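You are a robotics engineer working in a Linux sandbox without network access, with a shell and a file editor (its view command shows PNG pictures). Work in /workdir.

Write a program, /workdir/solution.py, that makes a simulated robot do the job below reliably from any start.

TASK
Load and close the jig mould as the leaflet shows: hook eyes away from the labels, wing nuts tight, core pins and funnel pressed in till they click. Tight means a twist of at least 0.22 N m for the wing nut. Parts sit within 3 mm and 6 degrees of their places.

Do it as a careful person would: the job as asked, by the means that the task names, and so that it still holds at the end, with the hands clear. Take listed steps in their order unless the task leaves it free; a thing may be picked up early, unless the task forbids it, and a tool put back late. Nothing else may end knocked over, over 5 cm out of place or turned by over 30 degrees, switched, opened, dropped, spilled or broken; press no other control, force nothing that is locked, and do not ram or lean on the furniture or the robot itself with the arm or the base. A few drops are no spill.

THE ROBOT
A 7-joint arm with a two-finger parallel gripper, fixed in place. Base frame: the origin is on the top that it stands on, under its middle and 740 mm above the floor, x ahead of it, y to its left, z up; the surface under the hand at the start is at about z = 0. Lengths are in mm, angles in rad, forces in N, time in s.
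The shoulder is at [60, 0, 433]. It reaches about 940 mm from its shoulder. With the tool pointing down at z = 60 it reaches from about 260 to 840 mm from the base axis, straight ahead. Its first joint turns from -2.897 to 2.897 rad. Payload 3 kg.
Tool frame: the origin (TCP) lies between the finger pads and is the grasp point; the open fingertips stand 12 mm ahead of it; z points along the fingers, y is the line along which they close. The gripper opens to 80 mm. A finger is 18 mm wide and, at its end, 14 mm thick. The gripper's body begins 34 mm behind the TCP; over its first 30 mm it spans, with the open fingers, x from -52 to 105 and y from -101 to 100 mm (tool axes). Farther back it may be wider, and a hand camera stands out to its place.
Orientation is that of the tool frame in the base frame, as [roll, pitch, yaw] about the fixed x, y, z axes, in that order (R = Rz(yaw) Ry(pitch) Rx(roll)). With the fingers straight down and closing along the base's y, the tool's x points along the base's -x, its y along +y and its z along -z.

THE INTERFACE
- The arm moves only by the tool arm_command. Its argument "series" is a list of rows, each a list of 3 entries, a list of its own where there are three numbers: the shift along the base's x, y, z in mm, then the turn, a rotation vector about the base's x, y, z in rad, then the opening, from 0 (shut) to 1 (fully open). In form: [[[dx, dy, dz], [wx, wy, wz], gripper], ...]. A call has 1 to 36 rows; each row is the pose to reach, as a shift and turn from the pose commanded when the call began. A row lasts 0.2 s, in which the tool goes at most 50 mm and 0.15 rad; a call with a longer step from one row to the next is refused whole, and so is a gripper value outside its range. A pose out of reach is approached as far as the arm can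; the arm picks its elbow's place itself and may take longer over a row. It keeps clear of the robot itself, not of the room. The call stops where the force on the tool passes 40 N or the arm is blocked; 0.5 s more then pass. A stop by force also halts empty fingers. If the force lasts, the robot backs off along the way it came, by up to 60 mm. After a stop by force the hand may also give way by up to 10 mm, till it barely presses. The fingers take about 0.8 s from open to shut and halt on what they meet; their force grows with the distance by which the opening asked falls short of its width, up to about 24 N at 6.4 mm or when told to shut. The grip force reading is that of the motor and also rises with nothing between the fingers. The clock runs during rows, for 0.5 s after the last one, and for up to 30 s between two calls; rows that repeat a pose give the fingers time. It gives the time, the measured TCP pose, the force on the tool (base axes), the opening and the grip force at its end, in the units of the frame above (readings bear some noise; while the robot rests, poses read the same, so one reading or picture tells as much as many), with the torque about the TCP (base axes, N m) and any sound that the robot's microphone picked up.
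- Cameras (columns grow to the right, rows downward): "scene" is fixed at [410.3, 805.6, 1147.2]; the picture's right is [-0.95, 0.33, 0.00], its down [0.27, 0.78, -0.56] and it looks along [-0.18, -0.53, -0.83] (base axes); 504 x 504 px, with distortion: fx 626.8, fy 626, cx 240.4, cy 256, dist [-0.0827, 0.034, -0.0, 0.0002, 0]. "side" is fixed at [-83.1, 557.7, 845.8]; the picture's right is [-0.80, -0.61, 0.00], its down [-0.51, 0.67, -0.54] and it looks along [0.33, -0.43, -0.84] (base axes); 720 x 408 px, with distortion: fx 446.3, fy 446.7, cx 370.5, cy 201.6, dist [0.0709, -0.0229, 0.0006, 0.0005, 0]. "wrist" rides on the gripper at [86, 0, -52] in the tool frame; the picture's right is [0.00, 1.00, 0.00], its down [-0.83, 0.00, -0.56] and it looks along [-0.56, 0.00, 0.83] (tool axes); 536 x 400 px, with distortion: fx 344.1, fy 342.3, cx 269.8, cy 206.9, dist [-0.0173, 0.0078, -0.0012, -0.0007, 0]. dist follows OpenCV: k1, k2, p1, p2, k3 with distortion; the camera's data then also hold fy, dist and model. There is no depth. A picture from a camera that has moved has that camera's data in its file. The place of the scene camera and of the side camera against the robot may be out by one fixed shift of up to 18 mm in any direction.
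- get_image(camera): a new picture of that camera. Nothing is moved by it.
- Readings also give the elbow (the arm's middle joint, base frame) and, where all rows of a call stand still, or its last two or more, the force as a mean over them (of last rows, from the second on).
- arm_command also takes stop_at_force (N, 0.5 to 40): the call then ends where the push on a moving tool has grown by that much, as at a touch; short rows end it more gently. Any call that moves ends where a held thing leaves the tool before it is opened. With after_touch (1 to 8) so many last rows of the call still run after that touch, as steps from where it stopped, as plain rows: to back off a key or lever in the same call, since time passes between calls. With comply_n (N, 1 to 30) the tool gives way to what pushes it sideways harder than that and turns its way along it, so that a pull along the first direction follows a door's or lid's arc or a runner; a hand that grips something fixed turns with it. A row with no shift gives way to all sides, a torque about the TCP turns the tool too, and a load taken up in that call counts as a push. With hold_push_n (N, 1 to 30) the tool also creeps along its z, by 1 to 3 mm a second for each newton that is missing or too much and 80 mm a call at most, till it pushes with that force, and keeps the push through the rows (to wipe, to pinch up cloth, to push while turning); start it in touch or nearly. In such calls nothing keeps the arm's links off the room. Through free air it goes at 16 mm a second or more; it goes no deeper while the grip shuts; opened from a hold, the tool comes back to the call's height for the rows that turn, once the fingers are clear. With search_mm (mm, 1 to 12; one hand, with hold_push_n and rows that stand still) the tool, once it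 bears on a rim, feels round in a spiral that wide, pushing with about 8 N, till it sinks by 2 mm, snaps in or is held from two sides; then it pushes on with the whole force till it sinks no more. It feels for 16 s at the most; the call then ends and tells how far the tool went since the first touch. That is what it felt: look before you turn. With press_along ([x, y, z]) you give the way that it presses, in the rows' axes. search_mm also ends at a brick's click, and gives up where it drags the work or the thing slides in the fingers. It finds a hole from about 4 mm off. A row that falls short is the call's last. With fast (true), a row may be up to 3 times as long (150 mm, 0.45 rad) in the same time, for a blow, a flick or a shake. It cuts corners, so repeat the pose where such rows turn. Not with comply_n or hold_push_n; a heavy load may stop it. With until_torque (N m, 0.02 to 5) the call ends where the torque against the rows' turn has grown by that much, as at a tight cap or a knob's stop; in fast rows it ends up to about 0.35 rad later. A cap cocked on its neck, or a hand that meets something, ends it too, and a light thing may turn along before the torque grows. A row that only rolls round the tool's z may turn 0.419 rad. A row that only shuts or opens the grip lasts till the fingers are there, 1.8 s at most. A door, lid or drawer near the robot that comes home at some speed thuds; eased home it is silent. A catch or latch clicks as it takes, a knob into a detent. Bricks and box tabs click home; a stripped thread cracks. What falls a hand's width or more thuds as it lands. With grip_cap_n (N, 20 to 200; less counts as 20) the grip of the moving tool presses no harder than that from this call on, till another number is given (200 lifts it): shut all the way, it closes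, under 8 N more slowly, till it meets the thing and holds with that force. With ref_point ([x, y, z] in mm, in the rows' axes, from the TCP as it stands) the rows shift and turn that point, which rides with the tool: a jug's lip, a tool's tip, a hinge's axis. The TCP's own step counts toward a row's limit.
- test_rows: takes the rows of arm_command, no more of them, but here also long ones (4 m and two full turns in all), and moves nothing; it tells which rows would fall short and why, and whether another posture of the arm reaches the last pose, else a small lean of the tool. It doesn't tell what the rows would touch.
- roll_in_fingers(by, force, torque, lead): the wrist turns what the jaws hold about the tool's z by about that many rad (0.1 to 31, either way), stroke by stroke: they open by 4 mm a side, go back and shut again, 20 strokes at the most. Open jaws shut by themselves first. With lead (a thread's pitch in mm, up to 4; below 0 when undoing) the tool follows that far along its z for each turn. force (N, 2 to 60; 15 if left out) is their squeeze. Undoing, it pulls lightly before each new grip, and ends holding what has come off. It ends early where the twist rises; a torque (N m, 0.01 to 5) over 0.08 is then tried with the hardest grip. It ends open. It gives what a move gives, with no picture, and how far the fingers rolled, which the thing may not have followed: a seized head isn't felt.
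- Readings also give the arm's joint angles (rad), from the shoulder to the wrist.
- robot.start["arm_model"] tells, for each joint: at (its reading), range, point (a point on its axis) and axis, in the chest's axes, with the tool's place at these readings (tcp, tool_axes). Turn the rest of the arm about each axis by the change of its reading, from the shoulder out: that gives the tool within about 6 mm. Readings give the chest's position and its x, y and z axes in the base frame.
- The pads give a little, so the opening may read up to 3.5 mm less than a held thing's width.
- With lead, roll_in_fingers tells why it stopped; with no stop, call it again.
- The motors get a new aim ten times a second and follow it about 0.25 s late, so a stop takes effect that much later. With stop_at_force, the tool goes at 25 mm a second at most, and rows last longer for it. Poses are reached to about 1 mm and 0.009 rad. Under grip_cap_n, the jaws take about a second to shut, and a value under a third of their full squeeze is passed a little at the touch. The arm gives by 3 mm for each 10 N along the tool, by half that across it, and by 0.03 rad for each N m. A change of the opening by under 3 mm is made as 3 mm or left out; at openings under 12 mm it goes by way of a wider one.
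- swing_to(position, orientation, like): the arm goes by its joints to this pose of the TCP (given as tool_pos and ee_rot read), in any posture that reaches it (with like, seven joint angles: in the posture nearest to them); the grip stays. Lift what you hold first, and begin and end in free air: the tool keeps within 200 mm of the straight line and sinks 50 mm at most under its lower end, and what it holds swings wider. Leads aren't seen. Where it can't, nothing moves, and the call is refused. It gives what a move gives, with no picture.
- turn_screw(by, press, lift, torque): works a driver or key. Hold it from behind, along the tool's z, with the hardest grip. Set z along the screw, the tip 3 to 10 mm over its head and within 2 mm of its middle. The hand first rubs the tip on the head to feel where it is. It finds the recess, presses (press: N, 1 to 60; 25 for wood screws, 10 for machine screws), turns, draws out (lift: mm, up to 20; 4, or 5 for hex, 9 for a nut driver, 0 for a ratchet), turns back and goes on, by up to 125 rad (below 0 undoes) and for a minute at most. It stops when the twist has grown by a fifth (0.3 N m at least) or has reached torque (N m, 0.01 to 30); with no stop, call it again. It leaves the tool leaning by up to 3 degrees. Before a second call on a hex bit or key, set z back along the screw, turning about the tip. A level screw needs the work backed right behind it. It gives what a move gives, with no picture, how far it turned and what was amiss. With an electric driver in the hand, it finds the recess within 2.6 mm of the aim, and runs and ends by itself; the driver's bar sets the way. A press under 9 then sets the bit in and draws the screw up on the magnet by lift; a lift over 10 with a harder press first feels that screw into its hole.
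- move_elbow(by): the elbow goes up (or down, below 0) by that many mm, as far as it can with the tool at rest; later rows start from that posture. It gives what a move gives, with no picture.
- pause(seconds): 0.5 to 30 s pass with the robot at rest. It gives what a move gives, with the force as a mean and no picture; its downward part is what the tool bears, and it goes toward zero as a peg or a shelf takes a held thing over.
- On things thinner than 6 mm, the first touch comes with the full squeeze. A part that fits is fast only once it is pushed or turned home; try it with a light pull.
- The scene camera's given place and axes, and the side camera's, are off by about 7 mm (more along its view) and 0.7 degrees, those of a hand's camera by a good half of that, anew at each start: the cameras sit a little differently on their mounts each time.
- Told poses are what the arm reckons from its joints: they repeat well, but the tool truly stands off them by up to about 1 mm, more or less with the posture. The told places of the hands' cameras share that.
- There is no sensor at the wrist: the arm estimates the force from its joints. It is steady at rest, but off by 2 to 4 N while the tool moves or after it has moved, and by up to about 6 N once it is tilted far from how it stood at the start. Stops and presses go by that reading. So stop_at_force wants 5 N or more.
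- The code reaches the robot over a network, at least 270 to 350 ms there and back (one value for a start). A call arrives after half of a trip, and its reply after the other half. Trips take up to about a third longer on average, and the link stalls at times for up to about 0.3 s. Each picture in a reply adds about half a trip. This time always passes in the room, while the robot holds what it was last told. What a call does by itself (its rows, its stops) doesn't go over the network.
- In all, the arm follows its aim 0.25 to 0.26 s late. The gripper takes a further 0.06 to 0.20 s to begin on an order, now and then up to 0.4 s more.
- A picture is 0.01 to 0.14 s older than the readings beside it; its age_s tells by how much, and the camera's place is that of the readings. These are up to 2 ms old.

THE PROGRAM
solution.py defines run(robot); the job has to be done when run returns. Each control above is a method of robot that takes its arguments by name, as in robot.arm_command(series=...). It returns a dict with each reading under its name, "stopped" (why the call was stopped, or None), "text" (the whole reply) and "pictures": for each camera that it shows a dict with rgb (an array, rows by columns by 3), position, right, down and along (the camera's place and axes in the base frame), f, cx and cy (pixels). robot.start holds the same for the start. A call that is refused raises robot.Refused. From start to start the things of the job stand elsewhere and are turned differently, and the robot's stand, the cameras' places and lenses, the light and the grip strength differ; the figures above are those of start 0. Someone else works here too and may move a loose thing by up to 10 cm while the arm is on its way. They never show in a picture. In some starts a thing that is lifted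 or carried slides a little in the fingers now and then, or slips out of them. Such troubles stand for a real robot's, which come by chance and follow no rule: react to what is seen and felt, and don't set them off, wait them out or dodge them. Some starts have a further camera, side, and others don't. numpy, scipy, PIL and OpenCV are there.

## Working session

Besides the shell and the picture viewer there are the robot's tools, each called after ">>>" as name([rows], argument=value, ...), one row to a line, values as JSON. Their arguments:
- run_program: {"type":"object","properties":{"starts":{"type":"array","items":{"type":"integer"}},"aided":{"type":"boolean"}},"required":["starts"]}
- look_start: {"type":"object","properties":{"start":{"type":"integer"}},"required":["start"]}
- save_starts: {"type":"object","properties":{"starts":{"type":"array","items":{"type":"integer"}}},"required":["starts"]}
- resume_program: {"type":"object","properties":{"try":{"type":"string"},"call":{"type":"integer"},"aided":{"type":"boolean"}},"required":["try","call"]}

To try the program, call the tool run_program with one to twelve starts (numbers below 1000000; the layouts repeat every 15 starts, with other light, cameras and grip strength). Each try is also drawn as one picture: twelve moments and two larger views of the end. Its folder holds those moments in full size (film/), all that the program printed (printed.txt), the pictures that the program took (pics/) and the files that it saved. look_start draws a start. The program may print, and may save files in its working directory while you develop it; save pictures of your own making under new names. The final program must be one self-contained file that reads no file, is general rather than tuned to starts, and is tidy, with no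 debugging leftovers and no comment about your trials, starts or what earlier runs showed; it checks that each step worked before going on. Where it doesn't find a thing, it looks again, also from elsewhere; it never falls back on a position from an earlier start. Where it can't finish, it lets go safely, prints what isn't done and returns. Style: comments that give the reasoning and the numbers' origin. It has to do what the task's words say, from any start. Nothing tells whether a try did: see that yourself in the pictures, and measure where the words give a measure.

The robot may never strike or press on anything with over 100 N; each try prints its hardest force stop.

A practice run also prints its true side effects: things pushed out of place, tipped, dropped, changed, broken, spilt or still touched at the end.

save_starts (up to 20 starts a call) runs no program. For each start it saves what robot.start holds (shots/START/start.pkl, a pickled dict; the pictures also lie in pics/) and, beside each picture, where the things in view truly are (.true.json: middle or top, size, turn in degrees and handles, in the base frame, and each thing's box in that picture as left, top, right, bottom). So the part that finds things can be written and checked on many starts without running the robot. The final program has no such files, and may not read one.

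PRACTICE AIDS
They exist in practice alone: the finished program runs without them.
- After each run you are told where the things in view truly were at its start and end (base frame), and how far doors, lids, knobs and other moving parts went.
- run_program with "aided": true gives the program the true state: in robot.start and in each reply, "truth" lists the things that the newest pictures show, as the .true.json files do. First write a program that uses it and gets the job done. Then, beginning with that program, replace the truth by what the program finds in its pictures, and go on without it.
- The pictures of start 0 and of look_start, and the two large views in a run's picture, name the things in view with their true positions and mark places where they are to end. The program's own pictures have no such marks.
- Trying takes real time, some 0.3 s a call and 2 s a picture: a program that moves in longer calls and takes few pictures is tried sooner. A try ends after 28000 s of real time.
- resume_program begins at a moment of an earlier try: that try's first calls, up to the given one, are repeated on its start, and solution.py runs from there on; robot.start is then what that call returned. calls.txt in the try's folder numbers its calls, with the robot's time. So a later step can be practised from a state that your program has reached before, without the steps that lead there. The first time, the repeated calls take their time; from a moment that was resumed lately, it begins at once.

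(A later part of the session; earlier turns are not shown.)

```bash
mkdir -p /workdir/dev; cd /workdir; cat > dev/base0.py <<'EOF'
import numpy as np, cv2, json, pickle, time
from scipy.spatial.transform import Rotation as Rot
def down(yaw=0.0, lean=0.0):
    """tool pointing down; yaw 0 = tool x along base -x. lean>0 tips the fingers toward the camera side"""
    R0=np.array([[-1,0,0],[0,1,0],[0,0,-1.0]])
    return Rot.from_euler('z',yaw).as_matrix()@R0@Rot.from_euler('y',lean).as_matrix()
class Arm:
    def __init__(s,robot):
        s.r=robot; s.last=robot.start; s.g=1.0; s.n=0
    @property
    def p(s): return np.array(s.last['tool_pos'],float)
    @property
    def R(s): return Rot.from_euler('xyz',s.last['ee_rot']).as_matrix()
    def rows(s,p,R,g=None,step=45,rstep=0.14):
        g=s.g if g is None else g
        d=np.array(p,float)-s.p; w=Rot.from_matrix(R@s.R.T).as_rotvec()
        n=int(max(1,np.ceil(np.linalg.norm(d)/step),np.ceil(np.linalg.norm(w)/rstep)))
        return [[list(map(float,d*k/n)),list(map(float,w*k/n)),float(g)] for k in range(1,n+1)]
    def go(s,p,R,g=None,step=45,**kw):
        rows=s.rows(p,R,g,step)
        if g is not None: s.g=g
        t=time.time()
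        s.last=s.r.arm_command(series=rows[:36],**kw)
        print('go',np.round(p,1),'->',s.last['tool_pos'],'err',np.round(s.p-p,1),np.round(Rot.from_matrix(s.R@R.T).as_rotvec(),4),s.last['stopped'],list(s.last.get('pictures',{})),'t',s.last['time_s'],round(time.time()-t,2), s.last['joint angles'])
        return s.last
    def shot(s,name,cam='wrist'):
        t=time.time()
        r=s.r.get_image(camera=cam)
        pickle.dump(r,open(f'{name}.pkl','wb'))
        cv2.imwrite(f'{name}.png',r['pictures'][cam]['rgb'][:,:,::-1])
        print('shot',name,round(time.time()-t,2),r.get('time_s'))
        return r
    def lookat(s,target,dist,yaw,lean):
        R=down(yaw,lean)
        cam=np.array(target)-dist*(R@np.array([-0.56,0,0.83]))
        return cam-R@np.array([86,0,-52.]),R
EOF
cat dev/base0.py > solution.py; cat >> solution.py <<'EOF'
def run(robot):
    a=Arm(robot)
    print([m for m in dir(robot) if not m.startswith('_')])
    r=a.go([330,-200,300],down())
    print(r['text']); print(r.keys())
    r=a.go([380,60,300],down())
    r=a.shot('a0'); print(r['text']); print(r.keys())
    for i,(y) in enumerate([60,160,-40]):
      for j,z in enumerate([220,150]):
        p,R=[430,y,z+60],down(0,-0.35)
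        a.go(p,R); a.shot(f'leaf{i}{j}')
    a.go([380,60,300],down())
    for nm,t,d in [('base',[245,65,25],260),('basea',[245,130,25],180),('baseb',[245,0,25],180),('cover',[421,62,12],260),('ins',[400,310,10],220),('nuts',[325,375,10],180),('wash',[220,400,10],200),('block',[340,-200,20],190),('hooks',[190,-230,20],200)]:
        p,R=a.lookat(t,d,0,0.3)
        a.go([a.p[0],a.p[1],max(a.p[2],220)],a.R)
        a.go([p[0],p[1],max(p[2],220)],R)
        a.go(p,R); a.shot(nm)
EOF
```

```text
(no output)
```

>>> run_program(starts=[0], aided=true)

```text
start 0: the program ran to its end; ended at 72 s after 52 calls; force stops 0; side effects: none; picture: runs/002_start0/film.png
truly, at the start (base frame, mm): mould base middle [245.0, 65.0, 32.0], turned -90.0 degrees; cavity insert middle [176.0, 350.0, 9.0], turned -70.0 degrees; heavy jig hook middle [206.0, -156.0, 19.0], turned -107.0 degrees; cavity insert middle [388.0, 281.0, 9.0], turned -69.0 degrees; heavy jig hook middle [192.0, -202.0, 19.0], turned -107.0 degrees; cavity insert middle [433.0, 347.0, 9.0], turned -102.0 degrees; heavy jig hook middle [178.0, -248.0, 19.0], turned -107.0 degrees; cavity insert middle [162.0, 242.0, 9.0], turned -67.0 degrees; heavy jig hook middle [165.0, -294.0, 19.0], turned -107.0 degrees; dowel pin middle [358.0, -174.0, 27.0], turned -85.0 degrees; dowel pin middle [361.0, -222.0, 27.0], turned -85.0 degrees; mould cover middle [421.0, 62.0, 16.0], turned -87.0 degrees; thick washer middle [190.0, 421.0, 4.0], turned -96.0 degrees; thick washer middle [256.0, 437.0, 4.0], turned -118.0 degrees; wing nut middle [314.0, 334.0, 11.0], turned -49.0 degrees; wing nut middle [335.0, 413.0, 11.0], turned -106.0 degrees
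truly, at the end (base frame, mm): mould base middle [245.0, 65.0, 32.0], turned -90.0 degrees; cavity insert middle [176.0, 350.0, 9.0], turned -70.0 degrees; heavy jig hook middle [206.0, -156.0, 19.0], turned -107.0 degrees; cavity insert middle [388.0, 281.0, 9.0], turned -69.0 degrees; heavy jig hook middle [192.0, -202.0, 19.0], turned -107.0 degrees; cavity insert middle [433.0, 347.0, 9.0], turned -102.0 degrees; heavy jig hook middle [178.0, -248.0, 19.0], turned -107.0 degrees; cavity insert middle [162.0, 242.0, 9.0], turned -67.0 degrees; heavy jig hook middle [165.0, -294.0, 19.0], turned -107.0 degrees; dowel pin middle [358.0, -174.0, 27.0], turned -85.0 degrees; dowel pin middle [361.0, -222.0, 27.0], turned -85.0 degrees; mould cover middle [421.0, 62.0, 16.0], turned -87.0 degrees; thick washer middle [190.0, 421.0, 4.0], turned -96.0 degrees; thick washer middle [256.0, 437.0, 4.0], turned -118.0 degrees; wing nut middle [314.0, 334.0, 11.0], turned -49.0 degrees; wing nut middle [335.0, 413.0, 11.0], turned -106.0 degrees
 44.9 0.49 [-1.361, -1.244, 1.597, 2.55, 1.204, 1.504, -0.707]
go [403.1 310.  220. ] -> [402.7, 310.3, 219.6] err [-0.4  0.3 -0.4] [-0.0015  0.     -0.0031] None [] t 46.9 0.79 [-1.105, -1.243, 1.656, 2.244, 1.312, 1.6, -0.157]
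go [403.1 310.  145.8] -> [403.6, 309.6, 145.4] err [ 0.5 -0.4 -0.4] [ 0.0034  0.002  -0.0027] None [] t 48.1 0.62 [-1.166, -1.304, 1.819, 2.222, 1.443, 1.513, -0.187]
shot ins 0.44 None
go [403.6 309.6 220. ] -> [403.3, 309.3, 220.2] err [-0.3 -0.3  0.2] [-0.    -0.004  0.   ] None [] t 49.9 0.57 [-1.105, -1.239, 1.656, 2.25, 1.314, 1.595, -0.161]
go [339.6 375.  220. ] -> [339.5, 374.9, 220.0] err [-0.1 -0.1  0. ] [ 0.0015 -0.002  -0.0021] None [] t 51.3 0.59 [-0.918, -1.232, 1.656, 2.257, 1.36, 1.593, 0.014]
go [339.6 375.  107.4] -> [340.3, 375.4, 107.6] err [0.7 0.4 0.2] [-0.0054  0.005   0.0063] None [] t 52.7 0.58 [-1.021, -1.335, 1.899, 2.194, 1.548, 1.473, -0.033]
shot nuts 0.57 None
go [340.3 375.4 220. ] -> [339.9, 374.9, 219.5] err [-0.4 -0.5 -0.5] [ 0.0019 -0.002   0.0004] None [] t 54.8 0.7 [-0.925, -1.23, 1.66, 2.25, 1.351, 1.595, 0.009]
go [228.9 400.  220. ] -> [228.5, 400.2, 220.5] err [-0.4  0.2  0.5] [-0.0034  0.002  -0.0035] None [] t 57.1 0.92 [-0.705, -0.567, 1.829, 2.442, 1.021, 1.026, 0.36]
go [228.9 400.  126.6] -> [229.4, 399.7, 125.8] err [ 0.5 -0.3 -0.8] [ 0.0053  0.004  -0.0011] None [] t 58.6 0.57 [-0.965, -0.754, 2.155, 2.377, 1.281, 0.96, 0.183]
shot wash 0.59 None
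go [229.4 399.7 220. ] -> [229.4, 400.2, 221.2] err [0.  0.5 1.2] [ 0.001  -0.002  -0.0025] None [] t 60.5 0.6 [-0.709, -0.553, 1.829, 2.447, 1.019, 1.012, 0.356]
go [ 351.7 -200.   220. ] -> [351.2, -199.7, 219.3] err [-0.5  0.3 -0.7] [ 0.0034 -0.003  -0.0006] None [] t 64.4 1.48 [-1.703, -0.033, 1.157, 2.702, -0.185, 0.719, -0.394]
go [ 351.7 -200.   127. ] -> [351.7, -200.8, 127.1] err [-0.  -0.8  0.1] [-0.0015  0.002   0.0071] None [] t 65.8 0.74 [-1.456, 0.445, 0.768, 2.601, -0.888, 0.667, 0.12]
shot block 0.47 None
go [ 351.7 -200.8  220. ] -> [352.1, -200.4, 220.0] err [0.4 0.4 0. ] [ 0.    -0.002  0.002] None [] t 67.9 0.68 [-1.709, -0.033, 1.164, 2.698, -0.194, 0.721, -0.394]
go [ 198.9 -230.   220. ] -> [198.5, -229.9, 219.9] err [-0.4  0.1 -0.1] [-0.0034 -0.003  -0.0055] None [] t 69.5 0.65 [-1.611, -0.37, 0.826, 3.021, 0.087, 0.579, -0.922]
go [ 198.9 -230.   136.6] -> [199.3, -229.6, 136.5] err [ 0.4  0.4 -0.1] [0.0004 0.003  0.0015] None [] t 71.5 0.98 [-1.475, 0.155, 0.389, 2.901, -0.953, 0.405, -0.15]
shot hooks 0.55 None
```

```bash
cd /workdir; ls runs/002_start0 runs/002_start0/*/ | head -100; head -70 runs/002_start0/printed.txt; head -20 runs/002_start0/calls.txt
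```

```text
runs/002_start0:
a0.pkl
a0.png
base.pkl
base.png
basea.pkl
basea.png
baseb.pkl
baseb.png
block.pkl
block.png
calls.txt
cover.pkl
cover.png
film
film.png
hooks.pkl
hooks.png
ins.pkl
ins.png
leaf00.pkl
leaf00.png
leaf01.pkl
leaf01.png
leaf10.pkl
leaf10.png
leaf11.pkl
leaf11.png
leaf20.pkl
leaf20.png
leaf21.pkl
leaf21.png
nuts.pkl
nuts.png
pics
printed.txt
solution.py
wash.pkl
wash.png

runs/002_start0/film/:
00_0s.png
01_6s.png
02_11s.png
03_23s.png
04_28s.png
05_35s.png
06_41s.png
07_47s.png
08_53s.png
09_64s.png
10_70s.png
11_72s.png

runs/002_start0/pics/:
000_scene.json
000_scene.png
000_side.json
000_side.png
000_wrist.json
000_wrist.png
003_wrist.json
003_wrist.png
006_wrist.json
006_wrist.png
008_wrist.json
008_wrist.png
010_wrist.json
010_wrist.png
013_wrist.json
013_wrist.png
015_wrist.json
015_wrist.png
018_wrist.json
018_wrist.png
024_wrist.json
024_wrist.png
029_wrist.json
029_wrist.png
034_wrist.json
034_wrist.png
039_wrist.json
039_wrist.png
044_wrist.json
044_wrist.png
049_wrist.json
049_wrist.png
054_wrist.json
054_wrist.png
059_wrist.json
059_wrist.png
064_wrist.json
064_wrist.png
['Refused', 'start']
go [ 330 -200  300] -> [329.7, -199.8, 299.7] err [-0.3  0.2 -0.3] [-0.0036  0.004  -0.0004] None [] t 1.7 0.72 [-0.853, -0.442, 0.251, 2.894, 0.162, 0.684, -0.75]
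time_s: 1.7
tool_pos: [329.7, -199.8, 299.7]
ee_rot: [-3.138, -0.004, -3.142]
force: [-1.1, -1.7, -0.9]
torque: [0.19, -0.27, 0.0]
width: 80.2
gripper_force: 0.1
joint angles: [-0.853, -0.442, 0.251, 2.894, 0.162, 0.684, -0.75]
elbow: [33.9, 61.2, 753.0]
joints allow a turn about the tool's z of: [3.491, -3.84]
chest position: [-0.2, 0.1, 433.0]
chest axes: [[1.0, 0.0, 0.0], [0.0, 1.0, 0.0], [0.0, 0.0, 1.0]]
dict_keys(['stopped', 'text', 'time_s', 'tool_pos', 'ee_rot', 'force', 'torque', 'width', 'gripper_force', 'joint angles', 'elbow', "joints allow a turn about the tool's z of", 'chest position', 'chest axes', 'truth', 'pictures'])
go [380  60 300] -> [379.5, 60.3, 300.1] err [-0.5  0.3  0.1] [ 0.0036 -0.002  -0.0016] None [] t 3.9 0.87 [-0.4, -0.572, 0.688, 2.904, 0.524, 0.766, -0.187]
shot a0 0.64 None
taken
dict_keys(['stopped', 'text', 'taken', 'truth', 'pictures'])
go [430  60 280] -> [431.3, 59.4, 280.5] err [ 1.3 -0.6  0.5] [-0.0015 -0.001  -0.0011] None [] t 5.8 0.69 [-0.34, -0.337, 0.723, 2.964, 0.688, 0.138, -0.279]
shot leaf00 0.57 None
go [430  60 210] -> [430.0, 60.3, 209.7] err [ 0.   0.3 -0.3] [-0.0015  0.001   0.005 ] None [] t 8.0 0.74 [-0.356, 0.099, 0.78, 2.896, 0.953, -0.255, -0.565]
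shot leaf01 0.44 None
go [430 160 280] -> [429.2, 159.5, 280.3] err [-0.8 -0.5  0.3] [ 0.0015 -0.001  -0.005 ] None [] t 10.7 1.01 [-0.157, 0.117, 0.819, 2.417, 2.426, -0.457, -1.874]
shot leaf10 0.49 None
go [430 160 210] -> [430.0, 160.8, 209.3] err [ 0.   0.8 -0.7] [0.0053 0.003  0.0035] None [] t 12.5 0.63 [0.269, 0.239, 0.468, 2.583, 1.766, -0.333, -1.117]
shot leaf11 0.47 None
go [430 -40 280] -> [430.2, -41.3, 280.4] err [ 0.2 -1.3  0.4] [-0.0052 -0.003   0.0017] None [] t 15.7 1.16 [-1.812, 0.14, 1.798, 2.494, 2.756, -0.347, -2.838]
shot leaf20 0.44 None
go [430 -40 210] -> [430.1, -39.0, 209.8] err [ 0.1  1.  -0.2] [ 0.0006 -0.001  -0.0014] None [] t 18.1 0.85 [-0.435, 0.127, 0.518, 2.599, 2.309, -0.119, -2.257]
shot leaf21 0.43 None
go [380  60 300] -> [379.4, 59.7, 300.8] err [-0.6 -0.3  0.8] [-0.0016  0.001   0.0016] None [] t 23.2 1.89 [2.353, 0.88, -2.032, 2.852, 0.93, 1.033, -0.487]
go [379.4  59.7 300.8] -> [379.7, 59.7, 300.4] err [ 0.3  0.  -0.4] [0.001 0.002 0.002] None [] t 24.3 0.6 [2.351, 0.878, -2.03, 2.852, 0.932, 1.031, -0.489]
go [236.5  65.  220. ] -> [306.0, 62.3, 259.0] err [69.5 -2.7 39. ] [-0.0039 -0.146  -0.0048] None [] t 25.7 0.64 [2.489, 0.92, -2.002, 2.991, 0.963, 1.126, -0.443]
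go [236.5  65.  199.1] -> [292.4, 62.8, 247.1] err [55.9 -2.2 48. ] [-0.0038 -0.119  -0.0037] None [] t 26.8 0.47 [2.531, 0.871, -2.005, 3.021, 0.956, 1.089, -0.419]
shot base 0.49 None
go [292.4  62.8 247.1] -> [292.5, 62.8, 247.1] err [0.1 0.  0. ] [0. 0. 0.] None [] t 28.3 0.49 [2.529, 0.871, -2.005, 3.021, 0.956, 1.089, -0.419]
go [259.6 130.  220. ] -> [291.7, 64.0, 247.1] err [ 32.1 -66.   27.1] [-0.0038 -0.119  -0.0037] None [] t 29.4 0.58 [2.534, 0.874, -2.004, 3.021, 0.958, 1.091, -0.415]
go [259.6 130.  122.4] -> [260.0, 130.0, 122.1] err [ 0.4  0.  -0.3] [0.0053 0.002  0.0019] None [] t 31.0 0.68 [2.053, 0.667, -1.164, 2.869, 1.382, 0.866, -0.469]
shot basea 0.49 None
go [260. 130. 220.] -> [259.3, 129.9, 219.6] err [-0.7 -0.1 -0.4] [-0.0019 -0.002   0.0006] None [] t 35.5 1.66 [0.07, -0.367, 0.539, 3.033, 0.513, 0.759, 0.12]
go [259.6   0.  220. ] -> [260.1, 55.9, 220.2] err [ 0.5 55.9  0.2] [0.0063 0.002  0.0016] None [] t 37.1 0.83 [-0.731, -0.96, 1.33, 3.033, 1.086, 1.248, -0.531]
go [259.6   0.  122.4] -> [259.8, 0.5, 122.4] err [ 0.2  0.5 -0. ] [-0.0044  0.002  -0.0032] None [] t 38.5 0.61 [-1.353, -0.864, 1.955, 2.951, 1.461, 0.969, -0.892]
shot baseb 0.58 None
go [259.8   0.5 220. ] -> [259.6, 0.3, 219.9] err [-0.2 -0.2 -0.1] [-0.0038 -0.005  -0.0008] None [] t 40.6 0.69 [-0.972, -1.297, 1.484, 3.033, 1.225, 1.501, -0.819]
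go [412.5  62.  220. ] -> [412.8, 62.7, 219.5] err [ 0.3  0.7 -0.5] [0.0053 0.009  0.0039] None [] t 42.2 0.81 [-1.374, -1.25, 1.6, 2.538, 1.203, 1.525, -0.712]
go [412.5  62.  186.1] -> [412.1, 60.9, 186.2] err [-0.4 -1.1  0.1] [ 0.0015 -0.003   0.0051] None [] t 43.2 0.43 [-1.398, -1.269, 1.695, 2.539, 1.29, 1.473, -0.728]
shot cover 0.44 None
go [412.1  60.9 220. ] -> [412.4, 61.6, 220.9] err [0.3 0.7 0.9] [-0.0049 -0.004  -0.0025] None [] t 44.9 0.49 [-1.361, -1.244, 1.597, 2.55, 1.204, 1.504, -0.707]
go [403.1 310.  220. ] -> [402.7, 310.3, 219.6] err [-0.4  0.3 -0.4] [-0.0015  0.     -0.0031] None [] t 46.9 0.79 [-1.105, -1.243, 1.656, 2.244, 1.312, 1.6, -0.157]
go [403.1 310.  145.8] -> [403.6, 309.6, 145.4] err [ 0.5 -0.4 -0.4] [ 0.0034  0.002  -0.0027] None [] t 48.1 0.62 [-1.166, -1.304, 1.819, 2.222, 1.443, 1.513, -0.187]
shot ins 0.44 None
go [403.6 309.6 220. ] -> [403.3, 309.3, 220.2] err [-0.3 -0.3  0.2] [-0.    -0.004  0.   ] None [] t 49.9 0.57 [-1.105, -1.239, 1.656, 2.25, 1.314, 1.595, -0.161]
go [339.6 375.  220. ] -> [339.5, 374.9, 220.0] err [-0.1 -0.1  0. ] [ 0.0015 -0.002  -0.0021] None [] t 51.3 0.59 [-0.918, -1.232, 1.656, 2.257, 1.36, 1.593, 0.014]
go [339.6 375.  107.4] -> [340.3, 375.4, 107.6] err [0.7 0.4 0.2] [-0.0054  0.005   0.0063] None [] t 52.7 0.58 [-1.021, -1.335, 1.899, 2.194, 1.548, 1.473, -0.033]
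shot nuts 0.57 None
go [340.3 375.4 220. ] -> [339.9, 374.9, 219.5] err [-0.4 -0.5 -0.5] [ 0.0019 -0.002   0.0004] None [] t 54.8 0.7 [-0.925, -1.23, 1.66, 2.25, 1.351, 1.595, 0.009]
go [228.9 400.  220. ] -> [228.5, 400.2, 220.5] err [-0.4  0.2  0.5] [-0.0034  0.002  -0.0035] None [] t 57.1 0.92 [-0.705, -0.567, 1.829, 2.442, 1.021, 1.026, 0.36]
go [228.9 400.  126.6] -> [229.4, 399.7, 125.8] err [ 0.5 -0.3 -0.8] [ 0.0053  0.004  -0.0011] None [] t 58.6 0.57 [-0.965, -0.754, 2.155, 2.377, 1.281, 0.96, 0.183]
shot wash 0.59 None
go [229.4 399.7 220. ] -> [229.4, 400.2, 221.2] err [0.  0.5 1.2] [ 0.001  -0.002  -0.0025] None [] t 60.5 0.6 [-0.709, -0.553, 1.829, 2.447, 1.019, 1.012, 0.356]
go [ 351.7 -200.   220. ] -> [351.2, -199.7, 219.3] err [-0.5  0.3 -0.7] [ 0.0034 -0.003  -0.0006] None [] t 64.4 1.48 [-1.703, -0.033, 1.157, 2.702, -0.185, 0.719, -0.394]
go [ 351.7 -200.   127. ] -> [351.7, -200.8, 127.1] err [-0.  -0.8  0.1] [-0.0015  0.002   0.0071] None [] t 65.8 0.74 [-1.456, 0.445, 0.768, 2.601, -0.888, 0.667, 0.12]
shot block 0.47 None
go [ 351.7 -200.8  220. ] -> [352.1, -200.4, 220.0] err [0.4 0.4 0. ] [ 0.    -0.002  0.002] None [] t 67.9 0.68 [-1.709, -0.033, 1.164, 2.698, -0.194, 0.721, -0.394]
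go [ 198.9 -230.   220. ] -> [198.5, -229.9, 219.9] err [-0.4  0.1 -0.1] [-0.0034 -0.003  -0.0055] None [] t 69.5 0.65 [-1.611, -0.37, 0.826, 3.021, 0.087, 0.579, -0.922]
go [ 198.9 -230.   136.6] -> [199.3, -229.6, 136.5] err [ 0.4  0.4 -0.1] [0.0004 0.003  0.0015] None [] t 71.5 0.98 [-1.475, 0.155, 0.389, 2.901, -0.953, 0.405, -0.15]
shot hooks 0.55 None
1 1.7 s arm_command
2 3.9 s arm_command
3 4.2 s get_image
4 5.8 s arm_command
5 6.2 s get_image
6 8.0 s arm_command
7 8.4 s get_image
8 10.7 s arm_command
9 11.0 s get_image
10 12.5 s arm_command
11 12.8 s get_image
12 15.7 s arm_command
13 16.1 s get_image
14 18.1 s arm_command
15 18.4 s get_image
16 23.2 s arm_command
17 24.3 s arm_command
18 25.7 s arm_command
19 26.8 s arm_command
20 27.1 s get_image
```

View /workdir/runs/002_start0/film.png

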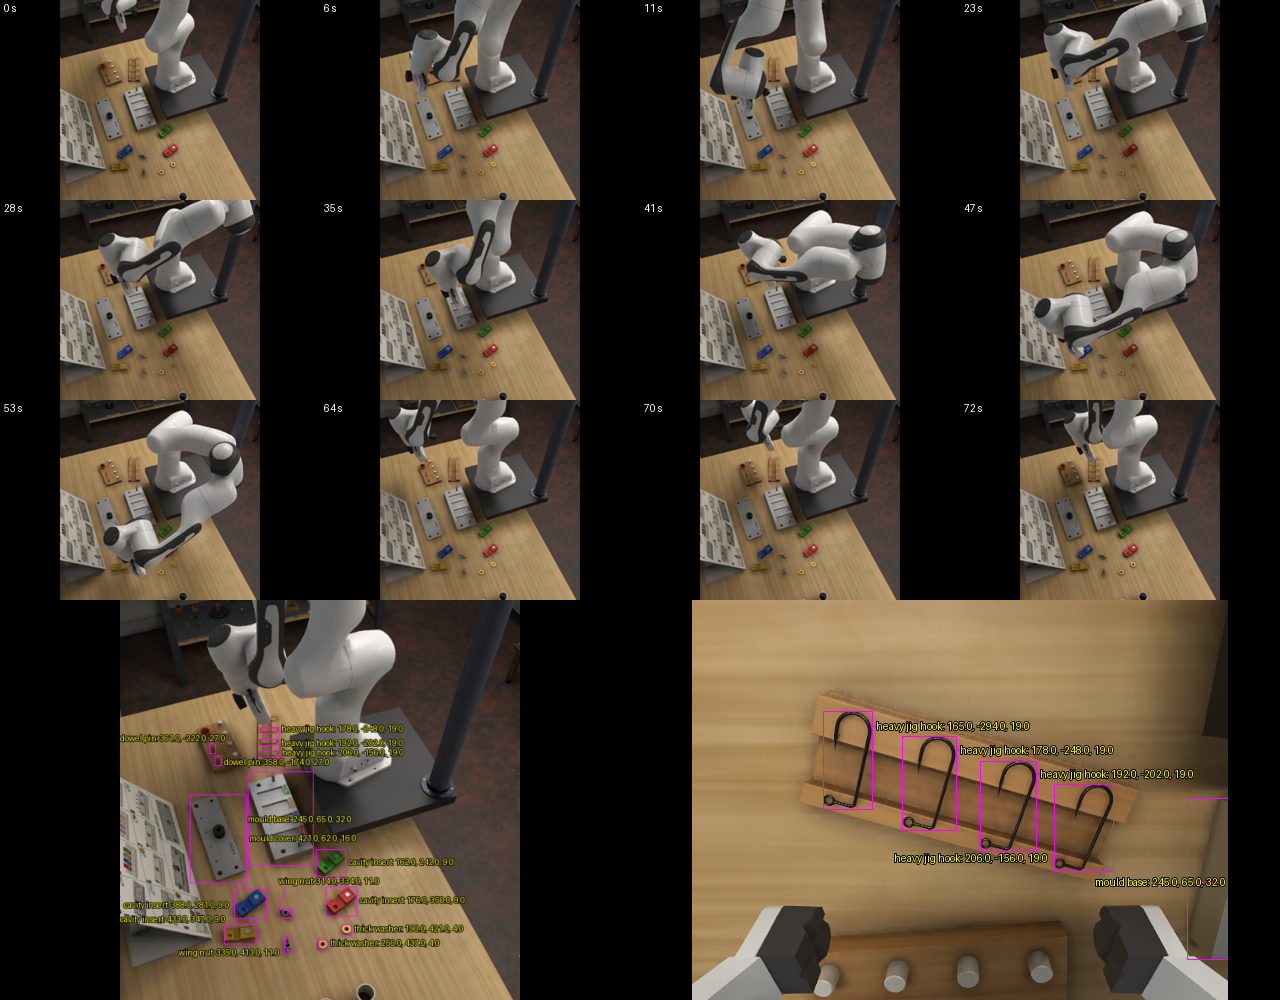

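```bash
cd /workdir; cat > dev/mont.py <<'EOF'
import cv2,sys,numpy as np
def mont(out,files,cols=2,scale=1.5,rot=False,label=True):
    ims=[]
    for f in files:
        im=cv2.imread(f)
        if rot: im=im[::-1,::-1]
        im=cv2.resize(im,None,fx=scale,fy=scale,interpolation=cv2.INTER_CUBIC)
        if label: cv2.putText(im,f.split('/')[-1],(5,15),0,0.5,(0,255,255),1)
        ims.append(im)
    h=max(i.shape[0] for i in ims); w=max(i.shape[1] for i in ims)
    ims=[np.pad(i,((0,h-i.shape[0]),(0,w-i.shape[1]),(0,0))) for i in ims]
    while len(ims)%cols: ims.append(np.zeros_like(ims[0]))
    cv2.imwrite(out,np.vstack([np.hstack(ims[i:i+cols]) for i in range(0,len(ims),cols)]))
if __name__=='__main__':
    mont(sys.argv[1],sys.argv[5:],int(sys.argv[2]),float(sys.argv[3]),sys.argv[4]=='r')
EOF
R=runs/002_start0; python3 dev/mont.py view/m1.png 2 1.6 r $R/leaf10.png $R/leaf20.png $R/leaf11.png $R/leaf21.png;  python3 dev/mont.py view/m2.png 2 1.6 r $R/basea.png $R/baseb.png $R/cover.png $R/ins.png; python3 dev/mont.py view/m3.png 2 1.6 r $R/nuts.png $R/wash.png $R/block.png $R/hooks.png
```

```text
(no output)
```

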